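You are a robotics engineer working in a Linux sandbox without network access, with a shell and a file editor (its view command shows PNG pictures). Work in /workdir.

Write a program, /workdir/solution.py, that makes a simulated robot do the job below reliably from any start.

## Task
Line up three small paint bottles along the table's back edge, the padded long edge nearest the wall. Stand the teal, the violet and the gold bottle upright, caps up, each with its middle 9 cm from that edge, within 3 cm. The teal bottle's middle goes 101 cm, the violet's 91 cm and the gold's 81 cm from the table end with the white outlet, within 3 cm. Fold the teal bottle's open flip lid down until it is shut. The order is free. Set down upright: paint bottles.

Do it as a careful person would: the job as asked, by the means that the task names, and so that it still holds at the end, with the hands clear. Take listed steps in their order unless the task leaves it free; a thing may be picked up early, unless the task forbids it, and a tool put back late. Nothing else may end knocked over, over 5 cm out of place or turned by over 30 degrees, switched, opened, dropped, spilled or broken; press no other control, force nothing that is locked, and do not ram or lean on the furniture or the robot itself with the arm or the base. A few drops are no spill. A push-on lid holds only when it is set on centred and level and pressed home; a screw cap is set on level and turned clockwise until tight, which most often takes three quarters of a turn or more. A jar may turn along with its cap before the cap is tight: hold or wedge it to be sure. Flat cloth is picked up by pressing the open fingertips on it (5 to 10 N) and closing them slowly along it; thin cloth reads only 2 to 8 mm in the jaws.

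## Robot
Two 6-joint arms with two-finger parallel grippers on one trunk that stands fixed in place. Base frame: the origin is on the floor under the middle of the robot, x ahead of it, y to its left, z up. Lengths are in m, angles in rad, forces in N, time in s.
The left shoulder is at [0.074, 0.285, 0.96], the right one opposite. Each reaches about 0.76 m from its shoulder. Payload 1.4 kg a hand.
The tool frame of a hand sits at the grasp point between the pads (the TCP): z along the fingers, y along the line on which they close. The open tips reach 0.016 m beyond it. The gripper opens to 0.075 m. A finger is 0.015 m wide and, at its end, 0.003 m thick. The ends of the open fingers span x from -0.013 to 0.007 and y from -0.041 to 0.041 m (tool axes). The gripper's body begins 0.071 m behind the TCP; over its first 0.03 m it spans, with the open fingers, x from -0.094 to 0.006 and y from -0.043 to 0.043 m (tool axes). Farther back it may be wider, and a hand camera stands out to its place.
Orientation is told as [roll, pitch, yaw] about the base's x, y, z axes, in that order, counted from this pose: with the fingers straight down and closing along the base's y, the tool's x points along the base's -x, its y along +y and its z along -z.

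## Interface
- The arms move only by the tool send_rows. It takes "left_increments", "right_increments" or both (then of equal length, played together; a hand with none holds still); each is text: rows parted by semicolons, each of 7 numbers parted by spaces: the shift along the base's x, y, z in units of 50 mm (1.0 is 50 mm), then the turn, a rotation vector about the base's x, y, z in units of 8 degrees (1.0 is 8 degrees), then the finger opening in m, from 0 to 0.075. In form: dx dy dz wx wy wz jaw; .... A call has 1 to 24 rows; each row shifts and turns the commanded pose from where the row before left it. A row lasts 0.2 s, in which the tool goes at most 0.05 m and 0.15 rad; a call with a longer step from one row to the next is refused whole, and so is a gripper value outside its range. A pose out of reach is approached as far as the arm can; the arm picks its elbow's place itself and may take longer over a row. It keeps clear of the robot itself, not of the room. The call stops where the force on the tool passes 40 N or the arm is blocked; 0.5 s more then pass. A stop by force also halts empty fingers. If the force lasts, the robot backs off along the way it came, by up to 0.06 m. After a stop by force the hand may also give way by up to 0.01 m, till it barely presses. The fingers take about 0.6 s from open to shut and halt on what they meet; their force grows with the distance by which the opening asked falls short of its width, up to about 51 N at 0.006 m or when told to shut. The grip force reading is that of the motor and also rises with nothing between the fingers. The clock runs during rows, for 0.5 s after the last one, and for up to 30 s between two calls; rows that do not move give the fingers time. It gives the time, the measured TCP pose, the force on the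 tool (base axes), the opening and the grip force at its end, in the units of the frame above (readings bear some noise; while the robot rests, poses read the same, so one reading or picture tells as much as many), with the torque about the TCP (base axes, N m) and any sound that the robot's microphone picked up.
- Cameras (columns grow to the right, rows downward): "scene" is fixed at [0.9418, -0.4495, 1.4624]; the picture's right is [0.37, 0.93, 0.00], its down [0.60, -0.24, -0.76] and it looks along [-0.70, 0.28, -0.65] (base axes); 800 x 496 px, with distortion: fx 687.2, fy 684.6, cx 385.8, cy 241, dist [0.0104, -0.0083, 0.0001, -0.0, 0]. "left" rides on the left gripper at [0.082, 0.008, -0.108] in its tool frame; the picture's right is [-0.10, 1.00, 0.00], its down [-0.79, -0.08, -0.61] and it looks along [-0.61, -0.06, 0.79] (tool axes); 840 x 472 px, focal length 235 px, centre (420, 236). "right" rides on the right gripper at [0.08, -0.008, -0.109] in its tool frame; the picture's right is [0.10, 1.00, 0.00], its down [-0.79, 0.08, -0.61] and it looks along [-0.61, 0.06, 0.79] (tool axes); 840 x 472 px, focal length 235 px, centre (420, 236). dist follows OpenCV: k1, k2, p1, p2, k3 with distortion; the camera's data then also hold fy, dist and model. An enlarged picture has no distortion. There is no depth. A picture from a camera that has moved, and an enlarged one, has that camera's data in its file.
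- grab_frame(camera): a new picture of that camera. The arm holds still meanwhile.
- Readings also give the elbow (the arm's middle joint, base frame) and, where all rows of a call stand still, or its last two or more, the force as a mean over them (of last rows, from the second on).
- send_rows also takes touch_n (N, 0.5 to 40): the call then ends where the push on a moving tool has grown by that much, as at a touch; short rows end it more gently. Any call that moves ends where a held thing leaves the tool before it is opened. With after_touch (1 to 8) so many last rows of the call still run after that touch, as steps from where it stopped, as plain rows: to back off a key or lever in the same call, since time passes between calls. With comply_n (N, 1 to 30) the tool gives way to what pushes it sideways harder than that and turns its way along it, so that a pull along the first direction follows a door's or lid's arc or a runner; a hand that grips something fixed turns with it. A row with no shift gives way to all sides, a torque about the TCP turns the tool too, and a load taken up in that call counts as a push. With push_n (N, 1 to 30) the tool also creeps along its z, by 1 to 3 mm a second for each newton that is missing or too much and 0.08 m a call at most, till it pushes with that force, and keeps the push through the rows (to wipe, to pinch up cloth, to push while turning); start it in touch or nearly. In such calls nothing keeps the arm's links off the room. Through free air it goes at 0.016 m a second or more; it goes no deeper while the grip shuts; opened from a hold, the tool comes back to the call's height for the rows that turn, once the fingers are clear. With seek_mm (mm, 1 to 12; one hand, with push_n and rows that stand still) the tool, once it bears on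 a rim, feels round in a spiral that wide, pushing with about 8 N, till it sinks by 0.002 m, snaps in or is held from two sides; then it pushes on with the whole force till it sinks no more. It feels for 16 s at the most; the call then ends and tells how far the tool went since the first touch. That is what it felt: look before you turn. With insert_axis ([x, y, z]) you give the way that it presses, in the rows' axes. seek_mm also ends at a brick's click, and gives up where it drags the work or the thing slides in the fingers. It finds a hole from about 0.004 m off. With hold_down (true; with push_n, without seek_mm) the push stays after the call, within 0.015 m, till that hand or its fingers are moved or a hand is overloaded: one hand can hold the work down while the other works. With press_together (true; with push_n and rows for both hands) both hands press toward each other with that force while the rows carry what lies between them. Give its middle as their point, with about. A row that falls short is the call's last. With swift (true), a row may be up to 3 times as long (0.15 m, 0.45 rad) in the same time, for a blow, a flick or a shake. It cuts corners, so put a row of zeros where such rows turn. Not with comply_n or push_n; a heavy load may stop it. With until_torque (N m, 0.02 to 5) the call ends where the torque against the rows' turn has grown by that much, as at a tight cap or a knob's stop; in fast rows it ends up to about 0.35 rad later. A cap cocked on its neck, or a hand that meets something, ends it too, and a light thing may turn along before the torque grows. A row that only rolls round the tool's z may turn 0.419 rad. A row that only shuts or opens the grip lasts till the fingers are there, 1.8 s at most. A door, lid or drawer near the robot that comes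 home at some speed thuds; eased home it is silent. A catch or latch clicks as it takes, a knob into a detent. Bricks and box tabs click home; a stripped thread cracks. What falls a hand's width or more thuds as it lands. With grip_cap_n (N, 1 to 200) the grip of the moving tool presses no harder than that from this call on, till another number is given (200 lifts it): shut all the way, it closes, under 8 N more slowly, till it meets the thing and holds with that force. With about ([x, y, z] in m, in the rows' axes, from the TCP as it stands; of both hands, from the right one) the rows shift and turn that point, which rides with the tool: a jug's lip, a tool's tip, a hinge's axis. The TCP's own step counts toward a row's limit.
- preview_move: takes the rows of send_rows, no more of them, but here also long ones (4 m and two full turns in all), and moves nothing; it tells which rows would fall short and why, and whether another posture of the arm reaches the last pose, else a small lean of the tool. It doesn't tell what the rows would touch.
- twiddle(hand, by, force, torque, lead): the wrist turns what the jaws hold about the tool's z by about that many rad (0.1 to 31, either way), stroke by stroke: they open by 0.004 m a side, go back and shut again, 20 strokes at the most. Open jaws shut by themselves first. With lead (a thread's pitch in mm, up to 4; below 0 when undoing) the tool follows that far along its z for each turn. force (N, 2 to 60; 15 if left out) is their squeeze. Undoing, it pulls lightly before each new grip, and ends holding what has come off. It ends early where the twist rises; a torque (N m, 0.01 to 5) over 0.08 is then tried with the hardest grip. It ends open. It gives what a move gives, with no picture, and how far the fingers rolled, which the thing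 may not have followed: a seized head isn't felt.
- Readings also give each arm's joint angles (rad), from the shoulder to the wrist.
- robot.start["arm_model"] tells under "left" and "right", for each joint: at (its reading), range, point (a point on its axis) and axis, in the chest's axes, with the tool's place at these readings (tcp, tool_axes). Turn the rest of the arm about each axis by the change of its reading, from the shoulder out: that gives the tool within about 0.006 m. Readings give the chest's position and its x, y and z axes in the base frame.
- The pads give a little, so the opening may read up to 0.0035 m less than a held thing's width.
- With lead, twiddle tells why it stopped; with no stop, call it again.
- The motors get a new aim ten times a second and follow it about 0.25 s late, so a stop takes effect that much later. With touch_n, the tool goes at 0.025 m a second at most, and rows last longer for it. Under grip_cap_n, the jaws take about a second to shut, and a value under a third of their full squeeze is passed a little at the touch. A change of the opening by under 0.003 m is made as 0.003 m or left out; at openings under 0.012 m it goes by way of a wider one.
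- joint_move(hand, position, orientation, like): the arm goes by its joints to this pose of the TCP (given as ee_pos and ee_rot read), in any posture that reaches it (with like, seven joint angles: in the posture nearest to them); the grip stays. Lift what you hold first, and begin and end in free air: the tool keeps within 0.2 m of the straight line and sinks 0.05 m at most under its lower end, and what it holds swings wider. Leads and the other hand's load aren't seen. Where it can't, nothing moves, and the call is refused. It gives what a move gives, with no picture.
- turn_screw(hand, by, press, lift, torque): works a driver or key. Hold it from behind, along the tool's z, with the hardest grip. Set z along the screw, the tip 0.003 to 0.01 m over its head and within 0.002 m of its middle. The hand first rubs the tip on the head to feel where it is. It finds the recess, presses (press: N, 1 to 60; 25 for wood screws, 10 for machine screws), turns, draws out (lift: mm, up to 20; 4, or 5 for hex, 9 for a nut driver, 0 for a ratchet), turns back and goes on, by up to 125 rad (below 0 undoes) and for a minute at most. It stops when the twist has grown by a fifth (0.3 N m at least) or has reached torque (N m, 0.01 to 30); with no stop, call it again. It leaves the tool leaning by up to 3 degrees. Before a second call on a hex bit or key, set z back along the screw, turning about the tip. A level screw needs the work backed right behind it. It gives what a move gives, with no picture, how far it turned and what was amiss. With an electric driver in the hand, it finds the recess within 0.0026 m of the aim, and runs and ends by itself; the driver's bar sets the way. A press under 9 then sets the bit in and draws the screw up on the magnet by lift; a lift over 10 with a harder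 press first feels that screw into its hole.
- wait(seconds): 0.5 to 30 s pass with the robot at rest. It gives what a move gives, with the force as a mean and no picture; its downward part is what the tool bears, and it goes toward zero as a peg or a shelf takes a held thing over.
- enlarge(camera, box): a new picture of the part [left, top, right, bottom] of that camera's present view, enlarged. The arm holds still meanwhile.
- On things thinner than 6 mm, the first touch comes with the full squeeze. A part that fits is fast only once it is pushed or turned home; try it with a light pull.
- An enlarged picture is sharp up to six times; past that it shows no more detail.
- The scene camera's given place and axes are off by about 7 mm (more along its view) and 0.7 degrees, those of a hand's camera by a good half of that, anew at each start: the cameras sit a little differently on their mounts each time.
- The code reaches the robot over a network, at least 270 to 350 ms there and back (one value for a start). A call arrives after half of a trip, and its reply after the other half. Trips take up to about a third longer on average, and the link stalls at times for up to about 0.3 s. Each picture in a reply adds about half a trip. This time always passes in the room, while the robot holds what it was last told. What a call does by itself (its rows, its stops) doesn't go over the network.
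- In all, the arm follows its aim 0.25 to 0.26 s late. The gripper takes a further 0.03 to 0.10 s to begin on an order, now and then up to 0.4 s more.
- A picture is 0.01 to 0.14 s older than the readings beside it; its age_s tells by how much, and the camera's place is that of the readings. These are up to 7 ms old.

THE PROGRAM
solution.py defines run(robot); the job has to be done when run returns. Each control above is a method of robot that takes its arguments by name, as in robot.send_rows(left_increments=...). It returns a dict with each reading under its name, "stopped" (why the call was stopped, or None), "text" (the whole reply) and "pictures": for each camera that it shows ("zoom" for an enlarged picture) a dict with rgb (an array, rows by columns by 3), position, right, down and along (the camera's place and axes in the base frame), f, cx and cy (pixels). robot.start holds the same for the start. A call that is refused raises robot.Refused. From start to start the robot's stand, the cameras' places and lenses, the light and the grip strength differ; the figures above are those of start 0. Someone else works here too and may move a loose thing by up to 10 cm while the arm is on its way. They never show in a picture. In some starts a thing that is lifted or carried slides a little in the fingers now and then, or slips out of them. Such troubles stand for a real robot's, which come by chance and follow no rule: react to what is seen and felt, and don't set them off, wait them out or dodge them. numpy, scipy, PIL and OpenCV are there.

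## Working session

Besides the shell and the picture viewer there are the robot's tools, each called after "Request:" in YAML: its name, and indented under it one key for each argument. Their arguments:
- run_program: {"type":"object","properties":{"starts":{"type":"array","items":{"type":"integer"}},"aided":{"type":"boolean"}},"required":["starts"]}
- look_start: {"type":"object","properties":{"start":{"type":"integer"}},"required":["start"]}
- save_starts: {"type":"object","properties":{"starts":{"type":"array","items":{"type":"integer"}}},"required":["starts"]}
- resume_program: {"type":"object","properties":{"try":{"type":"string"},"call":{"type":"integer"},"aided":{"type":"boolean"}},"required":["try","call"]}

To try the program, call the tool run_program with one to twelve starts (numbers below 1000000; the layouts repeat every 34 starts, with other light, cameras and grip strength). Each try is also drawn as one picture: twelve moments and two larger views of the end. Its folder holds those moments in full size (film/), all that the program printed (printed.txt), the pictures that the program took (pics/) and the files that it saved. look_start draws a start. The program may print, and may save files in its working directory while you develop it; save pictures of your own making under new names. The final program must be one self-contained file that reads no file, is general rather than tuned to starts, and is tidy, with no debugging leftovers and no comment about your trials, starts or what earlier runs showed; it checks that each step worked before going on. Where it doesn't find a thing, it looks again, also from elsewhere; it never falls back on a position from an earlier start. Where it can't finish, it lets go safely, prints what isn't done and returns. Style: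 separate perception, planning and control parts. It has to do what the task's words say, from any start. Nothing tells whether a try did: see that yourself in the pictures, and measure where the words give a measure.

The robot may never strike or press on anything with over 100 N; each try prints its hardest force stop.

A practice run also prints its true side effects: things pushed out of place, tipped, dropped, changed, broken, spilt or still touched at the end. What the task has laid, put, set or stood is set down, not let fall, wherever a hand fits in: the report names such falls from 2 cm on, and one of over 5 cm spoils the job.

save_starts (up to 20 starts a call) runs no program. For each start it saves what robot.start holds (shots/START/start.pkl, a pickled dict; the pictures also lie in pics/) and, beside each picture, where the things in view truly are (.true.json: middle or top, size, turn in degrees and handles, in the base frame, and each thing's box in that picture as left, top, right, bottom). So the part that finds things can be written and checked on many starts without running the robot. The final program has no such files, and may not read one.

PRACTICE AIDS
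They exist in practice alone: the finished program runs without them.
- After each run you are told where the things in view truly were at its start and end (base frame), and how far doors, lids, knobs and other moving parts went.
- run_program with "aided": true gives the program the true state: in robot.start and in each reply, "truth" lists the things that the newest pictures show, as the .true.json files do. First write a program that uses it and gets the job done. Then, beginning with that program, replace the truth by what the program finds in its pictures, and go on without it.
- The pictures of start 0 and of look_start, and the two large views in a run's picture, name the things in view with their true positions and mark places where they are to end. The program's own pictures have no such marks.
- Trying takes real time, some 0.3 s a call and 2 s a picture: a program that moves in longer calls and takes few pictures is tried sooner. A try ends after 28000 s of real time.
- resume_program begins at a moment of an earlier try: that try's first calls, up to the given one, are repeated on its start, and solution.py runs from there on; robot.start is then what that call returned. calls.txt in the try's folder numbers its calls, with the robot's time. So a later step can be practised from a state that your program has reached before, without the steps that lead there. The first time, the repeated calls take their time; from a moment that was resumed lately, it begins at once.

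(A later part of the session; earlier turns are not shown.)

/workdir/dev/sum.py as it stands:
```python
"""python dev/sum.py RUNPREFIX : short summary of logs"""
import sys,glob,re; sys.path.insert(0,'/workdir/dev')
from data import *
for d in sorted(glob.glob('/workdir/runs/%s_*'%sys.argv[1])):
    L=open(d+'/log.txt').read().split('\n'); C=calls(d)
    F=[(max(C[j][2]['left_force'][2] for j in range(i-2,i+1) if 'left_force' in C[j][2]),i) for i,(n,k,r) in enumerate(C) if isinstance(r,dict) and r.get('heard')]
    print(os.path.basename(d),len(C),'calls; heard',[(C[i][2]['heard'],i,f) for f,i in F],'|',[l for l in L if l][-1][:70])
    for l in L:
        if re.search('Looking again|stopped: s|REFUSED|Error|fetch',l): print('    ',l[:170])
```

Request:
run_program:
  starts: [10,11,13,14,15,16]
  aided: true

```text
start 10: the program ran to its end; ended at 329 s after 161 calls; force stops 0; side effects: none; picture: runs/020_start10/film.png
truly, at the start (base frame, m): teal paint bottle middle [0.547, -0.161, 0.779], turned 92.0 degrees; padded table back top [0.385, 0.0, 0.762], turned 90.0 degrees; teal bottle lid middle [0.482, -0.163, 0.765], turned to 87.5 degrees (shut 0.0, open 150.0); violet paint bottle middle [0.558, -0.057, 0.778], turned 94.0 degrees; gold paint bottle middle [0.555, 0.145, 0.778], turned 92.0 degrees; teal bottle cap middle [0.503, -0.162, 0.78], turned 92.0 degrees; violet bottle lid middle [0.505, -0.061, 0.778], turned to 0.0 degrees (shut 0.0, open 150.0); violet bottle cap middle [0.515, -0.06, 0.778], turned 94.0 degrees; copper jar cap middle [0.55, -0.33, 0.856], turned 90.0 degrees; copper paint jar middle [0.55, -0.33, 0.811], turned 90.0 degrees; berry bottle lid middle [0.45, 0.3, 0.863], turned to -0.0 degrees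 (shut 0.0, open 150.0); berry bottle cap middle [0.45, 0.3, 0.853], turned 90.0 degrees; gold bottle lid middle [0.501, 0.143, 0.778], turned to 0.0 degrees (shut 0.0, open 150.0); gold bottle cap middle [0.511, 0.143, 0.778], turned 92.0 degrees; teal stir stick middle [0.677, -0.174, 0.831], turned -4.0 degrees; violet stir stick middle [0.667, -0.075, 0.831], turned -19.0 degrees
truly, at the end (base frame, m): teal paint bottle middle [0.398, -0.089, 0.81], turned 66.0 degrees; padded table back top [0.385, 0.0, 0.762], turned 90.0 degrees; teal bottle lid middle [0.398, -0.089, 0.863], turned to -0.0 degrees (shut 0.0, open 150.0); violet paint bottle middle [0.405, -0.002, 0.81], turned 170.0 degrees; gold paint bottle middle [0.405, 0.106, 0.81], turned -55.0 degrees; berry bottle lid middle [0.45, 0.3, 0.863], turned to -0.0 degrees (shut 0.0, open 150.0); gold bottle lid middle [0.405, 0.106, 0.863], turned to -0.0 degrees (shut 0.0, open 150.0); berry bottle cap middle [0.45, 0.3, 0.853], turned 90.0 degrees; gold bottle cap middle [0.405, 0.106, 0.853], turned -55.0 degrees; teal bottle cap middle [0.398, -0.089, 0.853], turned 66.0 degrees; clean stir stick middle [0.393, 0.427, 0.839], turned 21.0 degrees; clean stir stick middle [0.361, 0.454, 0.839], turned -99.0 degrees; berry paint bottle middle [0.45, 0.3, 0.81], turned 90.0 degrees; clean stir stick middle [0.401, 0.469, 0.839], turned 138.0 degrees; violet bottle lid middle [0.405, -0.002, 0.863], turned to -0.0 degrees (shut 0.0, open 150.0); violet bottle cap middle [0.405, -0.002, 0.853], turned 170.0 degrees
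truly, parts that move: teal bottle lid turns from 0 (shut) to 150 (open) degrees: 87.5 at the start, 0 to 87.5 on the way, -0 at the end; violet bottle lid turns from 0 (shut) to 150 (open) degrees: 0 at the start, 0 to 0 on the way, -0 at the end; berry bottle lid turns from 0 (shut) to 150 (open) degrees: -0 at the start, -0 to -0 on the way, -0 at the end; gold bottle lid turns from 0 (shut) to 150 (open) degrees: 0 at the start, 0 to 0 on the way, -0 at the end; spray trigger turns from 0 (shut) to 20 (open) degrees: -0 at the start, -0 to -0 on the way, -0 at the end; medium pump slides from 0 (shut) to 18 (open) mm: -0 at the start, -0 to -0 on the way, -0 at the end

start 11: the program ran to its end; ended at 277 s after 135 calls; force stops 0; side effects: none; picture: runs/020_start11/film.png
truly, at the start (base frame, m): teal paint bottle middle [0.497, -0.161, 0.779], turned 92.0 degrees; padded table back top [0.335, 0.0, 0.762], turned 90.0 degrees; teal bottle lid middle [0.432, -0.163, 0.765], turned to 87.5 degrees (shut 0.0, open 150.0); violet paint bottle middle [0.508, -0.057, 0.778], turned 94.0 degrees; gold paint bottle middle [0.505, 0.145, 0.778], turned 92.0 degrees; spray trigger middle [0.345, -0.564, 0.938], turned to -0.0 degrees (shut 0.0, open 20.0); water spray bottle middle [0.345, -0.533, 0.874], turned 90.0 degrees; gold bottle lid middle [0.451, 0.143, 0.778], turned to 0.0 degrees (shut 0.0, open 150.0); gold bottle cap middle [0.461, 0.143, 0.778], turned 92.0 degrees; berry bottle lid middle [0.4, 0.3, 0.863], turned to -0.0 degrees (shut 0.0, open 150.0); berry bottle cap middle [0.4, 0.3, 0.853], turned 90.0 degrees; violet bottle lid middle [0.455, -0.061, 0.778], turned to 0.0 degrees (shut 0.0, open 150.0); berry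 paint bottle middle [0.4, 0.3, 0.81], turned 90.0 degrees; violet bottle cap middle [0.465, -0.06, 0.778], turned 94.0 degrees; sponge middle [0.365, -0.66, 0.778]; gold stir stick middle [0.619, 0.111, 0.831], turned 7.0 degrees
truly, at the end (base frame, m): teal paint bottle middle [0.36, -0.098, 0.81], turned 6.0 degrees; padded table back top [0.335, 0.0, 0.762], turned 90.0 degrees; teal bottle lid middle [0.36, -0.098, 0.863], turned to -0.0 degrees (shut 0.0, open 150.0); violet paint bottle middle [0.357, -0.002, 0.81], turned 25.0 degrees; gold paint bottle middle [0.357, 0.096, 0.81], turned -65.0 degrees; berry bottle lid middle [0.4, 0.3, 0.863], turned to -0.0 degrees (shut 0.0, open 150.0); berry bottle cap middle [0.4, 0.3, 0.853], turned 90.0 degrees; gold bottle lid middle [0.357, 0.096, 0.863], turned to -0.0 degrees (shut 0.0, open 150.0); teal bottle cap middle [0.36, -0.098, 0.853], turned 6.0 degrees; gold bottle cap middle [0.357, 0.096, 0.853], turned -65.0 degrees; berry paint bottle middle [0.4, 0.3, 0.81], turned 90.0 degrees; clean stir stick middle [0.343, 0.427, 0.839], turned 21.0 degrees; clean stir stick middle [0.311, 0.454, 0.839], turned -99.0 degrees; copper jar cap middle [0.5, -0.33, 0.856], turned 90.0 degrees; clean stir stick middle [0.351, 0.469, 0.839], turned 138.0 degrees; violet bottle lid middle [0.357, -0.002, 0.863], turned to -0.0 degrees (shut 0.0, open 150.0)
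truly, parts that move: teal bottle lid turns from 0 (shut) to 150 (open) degrees: 87.5 at the start, -0 to 87.5 on the way, -0 at the end; spray trigger turns from 0 (shut) to 20 (open) degrees: -0 at the start, -0 to -0 on the way, -0 at the end; gold bottle lid turns from 0 (shut) to 150 (open) degrees: 0 at the start, 0 to 0 on the way, -0 at the end; berry bottle lid turns from 0 (shut) to 150 (open) degrees: -0 at the start, -0 to -0 on the way, -0 at the end; violet bottle lid turns from 0 (shut) to 150 (open) degrees: 0 at the start, 0 to 0 on the way, -0 at the end; medium pump slides from 0 (shut) to 18 (open) mm: -0 at the start, -0 to -0 on the way, -0 at the end

start 13: the program ran to its end; ended at 332 s after 162 calls; force stops 0; side effects: none; picture: runs/020_start13/film.png
truly, at the start (base frame, m): teal paint bottle middle [0.547, -0.16, 0.779], turned 92.0 degrees; padded table back top [0.385, 0.0, 0.762], turned 90.0 degrees; teal bottle lid middle [0.482, -0.163, 0.765], turned to 87.5 degrees (shut 0.0, open 150.0); violet paint bottle middle [0.558, -0.057, 0.778], turned 94.0 degrees; gold paint bottle middle [0.554, 0.145, 0.778], turned 92.0 degrees; copper jar cap middle [0.55, -0.33, 0.856], turned 90.0 degrees; teal bottle cap middle [0.503, -0.162, 0.78], turned 92.0 degrees; copper paint jar middle [0.55, -0.33, 0.811], turned 90.0 degrees; gold bottle lid middle [0.501, 0.143, 0.778], turned to 0.0 degrees (shut 0.0, open 150.0); berry bottle lid middle [0.45, 0.3, 0.863], turned to -0.0 degrees (shut 0.0, open 150.0); berry bottle cap middle [0.45, 0.3, 0.853], turned 90.0 degrees; gold bottle cap middle [0.511, 0.144, 0.778], turned 92.0 degrees; water spray bottle middle [0.395, -0.532, 0.874], turned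 90.0 degrees; violet bottle lid middle [0.505, -0.061, 0.778], turned to 0.0 degrees (shut 0.0, open 150.0); violet bottle cap middle [0.515, -0.06, 0.778], turned 94.0 degrees; spray trigger middle [0.395, -0.563, 0.938], turned to -0.0 degrees (shut 0.0, open 20.0)
truly, at the end (base frame, m): teal paint bottle middle [0.396, -0.09, 0.81], turned 100.0 degrees; padded table back top [0.385, 0.0, 0.762], turned 90.0 degrees; teal bottle lid middle [0.397, -0.09, 0.863], turned to -0.0 degrees (shut 0.0, open 150.0); violet paint bottle middle [0.406, 0.002, 0.81], turned 33.0 degrees; gold paint bottle middle [0.405, 0.102, 0.81], turned -54.0 degrees; berry bottle lid middle [0.45, 0.3, 0.863], turned to -0.0 degrees (shut 0.0, open 150.0); gold bottle lid middle [0.405, 0.102, 0.863], turned to -0.0 degrees (shut 0.0, open 150.0); berry bottle cap middle [0.45, 0.3, 0.853], turned 90.0 degrees; teal bottle cap middle [0.396, -0.09, 0.853], turned 100.0 degrees; gold bottle cap middle [0.405, 0.102, 0.853], turned -54.0 degrees; clean stir stick middle [0.393, 0.427, 0.839], turned 21.0 degrees; clean stir stick middle [0.361, 0.454, 0.839], turned -99.0 degrees; berry paint bottle middle [0.45, 0.3, 0.81], turned 90.0 degrees; clean stir stick middle [0.401, 0.469, 0.839], turned 138.0 degrees; violet bottle lid middle [0.406, 0.002, 0.863], turned to -0.0 degrees (shut 0.0, open 150.0); violet bottle cap middle [0.406, 0.002, 0.853], turned 33.0 degrees
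truly, parts that move: teal bottle lid turns from 0 (shut) to 150 (open) degrees: 87.5 at the start, -0 to 87.8 on the way, -0 at the end; gold bottle lid turns from 0 (shut) to 150 (open) degrees: 0 at the start, 0 to 0 on the way, -0 at the end; berry bottle lid turns from 0 (shut) to 150 (open) degrees: -0 at the start, -0 to -0 on the way, -0 at the end; violet bottle lid turns from 0 (shut) to 150 (open) degrees: 0 at the start, 0 to 0 on the way, -0 at the end; spray trigger turns from 0 (shut) to 20 (open) degrees: -0 at the start, -0 to -0 on the way, -0 at the end; medium pump slides from 0 (shut) to 18 (open) mm: -0 at the start, -0 to -0 on the way, -0 at the end

start 14: the program ran to its end; ended at 278 s after 137 calls; force stops 0; side effects: none; picture: runs/020_start14/film.png
truly, at the start (base frame, m): teal paint bottle middle [0.497, -0.161, 0.779], turned 92.0 degrees; padded table back top [0.335, 0.0, 0.762], turned 90.0 degrees; teal bottle lid middle [0.432, -0.163, 0.765], turned to 87.5 degrees (shut 0.0, open 150.0); violet paint bottle middle [0.508, -0.057, 0.778], turned 94.0 degrees; gold paint bottle middle [0.505, 0.145, 0.778], turned 92.0 degrees; spray trigger middle [0.345, -0.564, 0.938], turned to -0.0 degrees (shut 0.0, open 20.0); water spray bottle middle [0.345, -0.533, 0.874], turned 90.0 degrees; gold bottle lid middle [0.451, 0.143, 0.778], turned to 0.0 degrees (shut 0.0, open 150.0); gold bottle cap middle [0.461, 0.143, 0.778], turned 92.0 degrees; violet bottle lid middle [0.455, -0.061, 0.778], turned to 0.0 degrees (shut 0.0, open 150.0); violet bottle cap middle [0.465, -0.06, 0.778], turned 94.0 degrees; berry bottle lid middle [0.4, 0.3, 0.863], turned to -0.0 degrees (shut 0.0, open 150.0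); berry bottle cap middle [0.4, 0.3, 0.853], turned 90.0 degrees; sponge middle [0.365, -0.66, 0.778]; berry paint bottle middle [0.4, 0.3, 0.81], turned 90.0 degrees; teal bottle cap middle [0.453, -0.162, 0.78], turned 92.0 degrees
truly, at the end (base frame, m): teal paint bottle middle [0.353, -0.094, 0.81], turned 11.0 degrees; padded table back top [0.335, 0.0, 0.762], turned 90.0 degrees; teal bottle lid middle [0.353, -0.094, 0.863], turned to -0.0 degrees (shut 0.0, open 150.0); violet paint bottle middle [0.347, 0.005, 0.81], turned 24.0 degrees; gold paint bottle middle [0.358, 0.107, 0.81], turned -73.0 degrees; berry bottle lid middle [0.4, 0.3, 0.863], turned to -0.0 degrees (shut 0.0, open 150.0); berry bottle cap middle [0.4, 0.3, 0.853], turned 90.0 degrees; gold bottle lid middle [0.357, 0.107, 0.863], turned to -0.0 degrees (shut 0.0, open 150.0); gold bottle cap middle [0.358, 0.107, 0.853], turned -73.0 degrees; teal bottle cap middle [0.353, -0.094, 0.853], turned 11.0 degrees; berry paint bottle middle [0.4, 0.3, 0.81], turned 90.0 degrees; clean stir stick middle [0.343, 0.427, 0.839], turned 21.0 degrees; clean stir stick middle [0.311, 0.454, 0.839], turned -99.0 degrees; violet bottle lid middle [0.347, 0.005, 0.863], turned to -0.0 degrees (shut 0.0, open 150.0); copper jar cap middle [0.5, -0.33, 0.856], turned 90.0 degrees; clean stir stick middle [0.351, 0.469, 0.839], turned 138.0 degrees
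truly, parts that move: teal bottle lid turns from 0 (shut) to 150 (open) degrees: 87.5 at the start, -0 to 87.5 on the way, -0 at the end; spray trigger turns from 0 (shut) to 20 (open) degrees: -0 at the start, -0 to -0 on the way, -0 at the end; gold bottle lid turns from 0 (shut) to 150 (open) degrees: 0 at the start, 0 to 0 on the way, -0 at the end; violet bottle lid turns from 0 (shut) to 150 (open) degrees: 0 at the start, 0 to 0 on the way, -0 at the end; berry bottle lid turns from 0 (shut) to 150 (open) degrees: -0 at the start, -0 to -0 on the way, -0 at the end; medium pump slides from 0 (shut) to 18 (open) mm: -0 at the start, -0 to -0 on the way, -0 at the end

start 15: the program ran to its end; ended at 279 s after 139 calls; force stops 0; side effects: none; picture: runs/020_start15/film.png
truly, at the start (base frame, m): teal paint bottle middle [0.497, -0.211, 0.779], turned 92.0 degrees; padded table back top [0.335, -0.05, 0.762], turned 90.0 degrees; teal bottle lid middle [0.432, -0.213, 0.765], turned to 87.5 degrees (shut 0.0, open 150.0); violet paint bottle middle [0.508, -0.107, 0.778], turned 94.0 degrees; gold paint bottle middle [0.505, 0.095, 0.778], turned 92.0 degrees; berry bottle lid middle [0.4, 0.25, 0.863], turned to -0.0 degrees (shut 0.0, open 150.0); berry bottle cap middle [0.4, 0.25, 0.853], turned 90.0 degrees; copper jar cap middle [0.5, -0.38, 0.856], turned 90.0 degrees; teal bottle cap middle [0.453, -0.212, 0.78], turned 92.0 degrees; gold bottle lid middle [0.451, 0.093, 0.778], turned to 0.0 degrees (shut 0.0, open 150.0); gold bottle cap middle [0.461, 0.093, 0.778], turned 92.0 degrees; berry paint bottle middle [0.4, 0.25, 0.81], turned 90.0 degrees; violet bottle lid middle [0.455, -0.111, 0.778], turned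 to 0.0 degrees (shut 0.0, open 150.0); copper paint jar middle [0.5, -0.38, 0.811], turned 90.0 degrees; violet bottle cap middle [0.465, -0.11, 0.778], turned 94.0 degrees; clean stir stick middle [0.343, 0.377, 0.839], turned 21.0 degrees
truly, at the end (base frame, m): teal paint bottle middle [0.352, -0.145, 0.81], turned -15.0 degrees; padded table back top [0.335, -0.05, 0.762], turned 90.0 degrees; teal bottle lid middle [0.352, -0.145, 0.863], turned to -0.0 degrees (shut 0.0, open 150.0); violet paint bottle middle [0.354, -0.046, 0.81], turned 25.0 degrees; gold paint bottle middle [0.357, 0.053, 0.81], turned -75.0 degrees; teal bottle cap middle [0.352, -0.145, 0.853], turned -15.0 degrees; berry bottle lid middle [0.4, 0.25, 0.863], turned to -0.0 degrees (shut 0.0, open 150.0); berry bottle cap middle [0.4, 0.25, 0.853], turned 90.0 degrees; clean stir stick middle [0.343, 0.377, 0.839], turned 21.0 degrees; clean stir stick middle [0.311, 0.404, 0.839], turned -99.0 degrees; berry paint bottle middle [0.4, 0.25, 0.81], turned 90.0 degrees; violet bottle lid middle [0.354, -0.046, 0.863], turned to -0.0 degrees (shut 0.0, open 150.0); clean stir stick middle [0.351, 0.419, 0.839], turned 138.0 degrees; gold bottle lid middle [0.357, 0.053, 0.863], turned to -0.0 degrees (shut 0.0, open 150.0); violet bottle cap middle [0.354, -0.046, 0.853], turned 25.0 degrees; gold bottle cap middle [0.357, 0.053, 0.853], turned -75.0 degrees
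truly, parts that move: teal bottle lid turns from 0 (shut) to 150 (open) degrees: 87.5 at the start, -0 to 87.5 on the way, -0 at the end; berry bottle lid turns from 0 (shut) to 150 (open) degrees: -0 at the start, -0 to -0 on the way, -0 at the end; gold bottle lid turns from 0 (shut) to 150 (open) degrees: 0 at the start, 0 to 0 on the way, -0 at the end; violet bottle lid turns from 0 (shut) to 150 (open) degrees: 0 at the start, 0 to 0 on the way, -0 at the end; medium pump slides from 0 (shut) to 18 (open) mm: -0 at the start, -0 to -0 on the way, -0 at the end

start 16: the program ran to its end; ended at 267 s after 135 calls; force stops 0; side effects: none; picture: runs/020_start16/film.png
truly, at the start (base frame, m): teal paint bottle middle [0.547, -0.161, 0.779], turned 92.0 degrees; padded table back top [0.385, 0.0, 0.762], turned 90.0 degrees; teal bottle lid middle [0.482, -0.163, 0.765], turned to 87.5 degrees (shut 0.0, open 150.0); violet paint bottle middle [0.558, -0.057, 0.778], turned 94.0 degrees; gold paint bottle middle [0.555, 0.145, 0.778], turned 92.0 degrees; berry bottle lid middle [0.45, 0.3, 0.863], turned to -0.0 degrees (shut 0.0, open 150.0); berry bottle cap middle [0.45, 0.3, 0.853], turned 90.0 degrees; teal bottle cap middle [0.503, -0.162, 0.78], turned 92.0 degrees; gold bottle lid middle [0.501, 0.143, 0.778], turned to 0.0 degrees (shut 0.0, open 150.0); copper jar cap middle [0.55, -0.33, 0.856], turned 90.0 degrees; berry paint bottle middle [0.45, 0.3, 0.81], turned 90.0 degrees; gold bottle cap middle [0.511, 0.143, 0.778], turned 92.0 degrees; violet bottle lid middle [0.505, -0.061, 0.778], turned to 0.0 degrees (shut 0.0, open 150.0); violet bottle cap middle [0.515, -0.06, 0.778], turned 94.0 degrees; copper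 paint jar middle [0.55, -0.33, 0.811], turned 90.0 degrees; water spray bottle middle [0.395, -0.533, 0.874], turned 90.0 degrees
truly, at the end (base frame, m): teal paint bottle middle [0.401, -0.096, 0.81], turned 5.0 degrees; padded table back top [0.385, 0.0, 0.762], turned 90.0 degrees; teal bottle lid middle [0.401, -0.096, 0.863], turned to -0.0 degrees (shut 0.0, open 150.0); violet paint bottle middle [0.399, -0.001, 0.81], turned 158.0 degrees; gold paint bottle middle [0.404, 0.1, 0.81], turned -55.0 degrees; berry bottle lid middle [0.45, 0.3, 0.863], turned to -0.0 degrees (shut 0.0, open 150.0); gold bottle lid middle [0.404, 0.1, 0.863], turned to -0.0 degrees (shut 0.0, open 150.0); berry bottle cap middle [0.45, 0.3, 0.853], turned 90.0 degrees; gold bottle cap middle [0.404, 0.1, 0.853], turned -55.0 degrees; teal bottle cap middle [0.401, -0.096, 0.853], turned 5.0 degrees; clean stir stick middle [0.393, 0.427, 0.839], turned 21.0 degrees; clean stir stick middle [0.361, 0.454, 0.839], turned -99.0 degrees; berry paint bottle middle [0.45, 0.3, 0.81], turned 90.0 degrees; clean stir stick middle [0.401, 0.469, 0.839], turned 138.0 degrees; violet bottle lid middle [0.399, -0.001, 0.863], turned to -0.0 degrees (shut 0.0, open 150.0); stick pot middle [0.385, 0.45, 0.804], turned 90.0 degrees
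truly, parts that move: teal bottle lid turns from 0 (shut) to 150 (open) degrees: 87.5 at the start, -0 to 87.5 on the way, -0 at the end; berry bottle lid turns from 0 (shut) to 150 (open) degrees: -0 at the start, -0 to -0 on the way, -0 at the end; gold bottle lid turns from 0 (shut) to 150 (open) degrees: 0 at the start, 0 to 0 on the way, -0 at the end; violet bottle lid turns from 0 (shut) to 150 (open) degrees: 0 at the start, 0 to 0 on the way, -0 at the end; spray trigger turns from 0 (shut) to 20 (open) degrees: -0 at the start, -0 to -0 on the way, -0 at the end; medium pump slides from 0 (shut) to 18 (open) mm: -0 at the start, -0 to -0 on the way, -0 at the end
```

```bash
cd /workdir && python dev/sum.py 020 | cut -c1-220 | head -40
```

```text
020_start10 162 calls; heard [('click', 149, 7.6)] | Done: the three bottles stand in line, and the lid is shut.
020_start11 136 calls; heard [('click', 122, 6.0)] | Done: the three bottles stand in line, and the lid is shut.
020_start13 163 calls; heard [('click', 150, 14.4)] | Done: the three bottles stand in line, and the lid is shut.
020_start14 138 calls; heard [('click', 124, 5.9)] | Done: the three bottles stand in line, and the lid is shut.
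020_start15 140 calls; heard [('click', 125, 7.1)] | Done: the three bottles stand in line, and the lid is shut.
020_start16 136 calls; heard [('click', 122, 8.5)] | Done: the three bottles stand in line, and the lid is shut.
```

View /workdir/runs/020_start13/film.png

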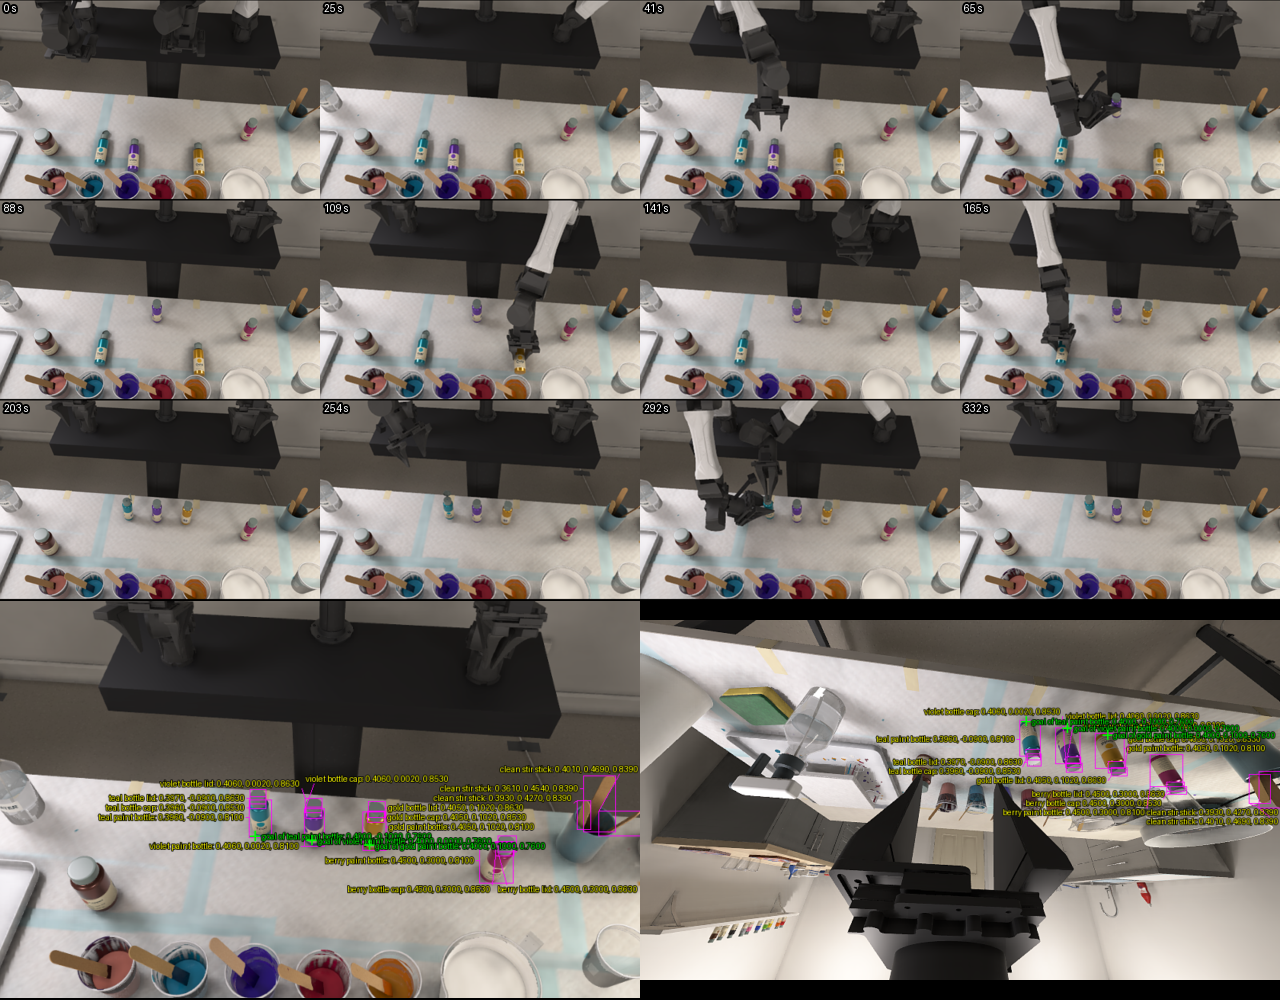

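```bash
cd /workdir && grep -v "move(" runs/020_start13/log.txt | cut -c1-260 | sed -n 22,75p
```

```text
#51-52 set_jaw(0.0000) -> None left at [  0.549   0.145   0.78    2.291 -40.359] w0.0316 [0.0s]
#52-53 sight_held(left) -> <gold m[0.555 0.145 0.777] a[-1.   -0.04  0.  ] L0.53 err[-0.  0. -1.] tilt90>  [1.4s]
#57-58 sight_held(left) -> <gold m[0.403 0.102 0.842] a[0.03 0.03 1.  ] L0.58 err[-2. -1. -2.] tilt2>  [1.7s]
#59-66 lower(0.0470) -> True left at [   0.4      0.098    0.815 -144.391   51.858] w0.0316 [0.0s]
#66-67 set_jaw(0.0600) -> None left at [   0.4      0.098    0.815 -144.256   51.857] w0.0596 [0.0s]
#46-68 transfer(<T 3.2+0.0 left gold [  0.546   0.146   0.78    2.189 -40.   ] -> [   0.396    0.1      0.817 -145.      50.   ]>) -> None  [4.7s]
#73-73 find_all() -> <violet m[0.407 0.002 0.809] a[0. 0. 1.] L0.53 err[ 1. -0. -1.] tilt0> <gold m[0.406 0.102 0.809] a[0. 0. 1.] L0.61 err[ 1. -0. -1.] tilt0> <teal m[ 0.547 -0.161  0.777] a[-1.   -0.04  0.  ] L0.50 err[-0. -1. -2.] tilt89>  [3.3s]
#73-73 stand(teal) -> <T 0.7+7.8 right teal [  0.539  -0.161   0.779   2.473 -40.   ] -> [  0.399  -0.101   0.817 -75.     50.   ]>  [0.9s]
#74-75 sight(right) -> <teal m[ 0.548 -0.159  0.777] a[-1.   -0.03  0.  ] L0.49 fold[-0.    0.03  1.  ] gape108 err[ 1.  1. -2.] tilt89>  [0.7s]
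#76-77 sight(right) -> <teal m[ 0.548 -0.16   0.778] a[-1.   -0.03  0.  ] L0.49 fold[ 0.   -0.03  1.  ] gape108 err[ 1. -0. -1.] tilt89>  [0.7s]
#78-79 set_jaw(0.0000) -> None right at [  0.542  -0.159   0.782   1.769 -40.524] w0.0319 [0.0s]
#79-80 sight_held(right) -> <teal m[ 0.548 -0.159  0.779] a[-1.   -0.03  0.  ] L0.36 fold[-0.    0.03  1.  ] gape102 err[ 1. -1. -1.] tilt89>  [1.5s]
#84-85 sight_held(right) -> <teal m[ 0.401 -0.095  0.839] a[0.   0.04 1.  ] L0.32 fold[ 0.31 -0.95  0.03] gape90 err[-2.  1.  2.] tilt2>  [1.7s]
#86-93 lower(0.0470) -> True right at [  0.403  -0.101   0.816 -75.385  50.513] w0.0319 [0.0s]
#93-94 set_jaw(0.0600) -> None right at [  0.403  -0.101   0.816 -75.416  50.52 ] w0.0599 [0.0s]
#73-95 transfer(<T 0.7+7.8 right teal [  0.539  -0.161   0.779   2.473 -40.   ] -> [  0.399  -0.101   0.817 -75.     50.   ]>) -> None  [5.0s]
#99-99 find_all() -> <violet m[0.407 0.002 0.809] a[0. 0. 1.] L0.54 err[ 1. -0. -1.] tilt0> <gold m[0.407 0.102 0.809] a[0. 0. 1.] L0.61 err[ 2.  0. -1.] tilt0> <teal m[ 0.407 -0.097  0.809] a[0. 0. 1.] L0.53 err[ 1. -1. -1.] tilt0>  [3.1s]
#99-99 stand(teal) -> <T 0.4+4.3 right teal [  0.407  -0.097   0.817  25.    -50.   ] -> [  0.399  -0.098   0.817 105.    -50.   ]>  [2.3s]
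#100-101 sight(right) -> <teal m[ 0.406 -0.095  0.809] a[0. 0. 1.] L0.59 fold[ 0.34 -0.94  0.  ] gape90 err[-0.  1. -1.] tilt0>  [0.7s]
#102-103 sight(right) -> <teal m[ 0.406 -0.095  0.81 ] a[0. 0. 1.] L0.64 fold[ 0.41 -0.91  0.  ] gape90 err[-0.  1. -0.] tilt0>  [0.5s]
#105-106 set_jaw(0.0000) -> None right at [  0.409  -0.093   0.818  25.062 -50.501] w0.0314 [0.0s]
#106-107 sight_held(right) -> <teal m[ 0.406 -0.095  0.809] a[ 0. -0.  1.] L0.32 fold[ 0.41 -0.91 -0.  ] gape0 err[ 1. -1. -1.] tilt0>  [1.5s]
#110-111 sight_held(right) -> <teal m[ 0.403 -0.099  0.84 ] a[-0.01  0.06  1.  ] L0.47 fold[ 0.97  0.23 -0.  ] gape0 err[ 1.  0. -1.] tilt1>  [1.9s]
#112-119 lower(0.0470) -> True right at [  0.401  -0.096   0.818 104.612 -54.795] w0.0314 [0.0s]
#119-120 set_jaw(0.0600) -> None right at [  0.401  -0.096   0.817 104.75  -54.813] w0.0602 [0.0s]
#99-121 transfer(<T 0.4+4.3 right teal [  0.407  -0.097   0.817  25.    -50.   ] -> [  0.399  -0.098   0.817 105.    -50.   ]>) -> None  [4.9s]
#126-126 find_all() -> <violet m[0.407 0.002 0.809] a[0. 0. 1.] L0.52 err[ 1. -0. -1.] tilt0> <gold m[0.407 0.102 0.809] a[0. 0. 1.] L0.60 err[ 2.  0. -1.] tilt0> <teal m[ 0.403 -0.095  0.809] a[0. 0. 1.] L0.50 err[ 2. -1. -1.] tilt0>  [3.0s]
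#127-128 sight(right) -> <teal m[ 0.4   -0.091  0.806] a[0. 0. 1.] L0.31 fold[0.97 0.24 0.  ] gape0 err[-1.  3. -4.] tilt0>  [0.8s]
#129-130 sight(right) -> <teal m[ 0.399 -0.091  0.81 ] a[0. 0. 1.] L0.38 fold[0.98 0.17 0.  ] gape90 err[-2.  3.  0.] tilt0>  [0.6s]
#131-132 set_jaw(0.0000) -> None right at [  0.398  -0.09    0.817 -74.972  50.167] w0.0314 [0.0s]
#132-133 sight_held(right) -> <teal m[ 0.397 -0.092  0.812] a[0.01 0.   1.  ] L0.43 fold[ 0.97  0.24 -0.01] gape90 err[-3.  2.  2.] tilt0>  [1.4s]
#135-136 sight_from_side(left) -> <teal m[ 0.4   -0.095  0.811] a[0.01 0.   1.  ] L0.34 fold[ 0.97  0.24 -0.01] gape84 err[-0. -1.  1.] tilt0>  [0.5s]
#137-138 sight_from_side(left) -> <teal m[ 0.404 -0.096  0.811] a[0.01 0.   1.  ] L0.22 fold[ 0.97  0.24 -0.01] gape0 err[ 4. -2.  1.] tilt0>  [0.7s]
#150 send_rows stopped: None heard: click
#139-153 press(30.0000) -> None left at [  0.414  -0.095   0.873   5.49  -70.684] w0.0078 [0.0s]
#154-155 sight_held(right) -> <teal m[ 0.395 -0.089  0.816] a[0.01 0.   1.  ] L0.39 fold[ 0.97  0.24 -0.01] gape0 err[-1.  1.  6.] tilt0>  [1.3s]
#156-157 set_jaw(0.0600) -> None right at [  0.395  -0.088   0.817 -74.807  50.995] w0.0602 [0.0s]
#126-158 shut_lid(4.1 hold [  0.403  -0.095   0.817 -75.     50.   ] press left 5 -70) -> None  [5.8s]
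#162-162 find_all() -> <violet m[0.407 0.002 0.809] a[0. 0. 1.] L0.54 err[ 1.  0. -1.] tilt0> <gold m[0.406 0.102 0.809] a[0. 0. 1.] L0.61 err[ 1.  0. -1.] tilt0> <teal m[ 0.398 -0.09   0.809] a[0. 0. 1.] L0.52 err[ 2. -0. -1.] tilt0>  [3.2s]
#0-162 do() -> None table 0.7611 edge 0.3083 end 0.9120 clock 330 [62.2s]
Done: the three bottles stand in line, and the lid is shut.
```

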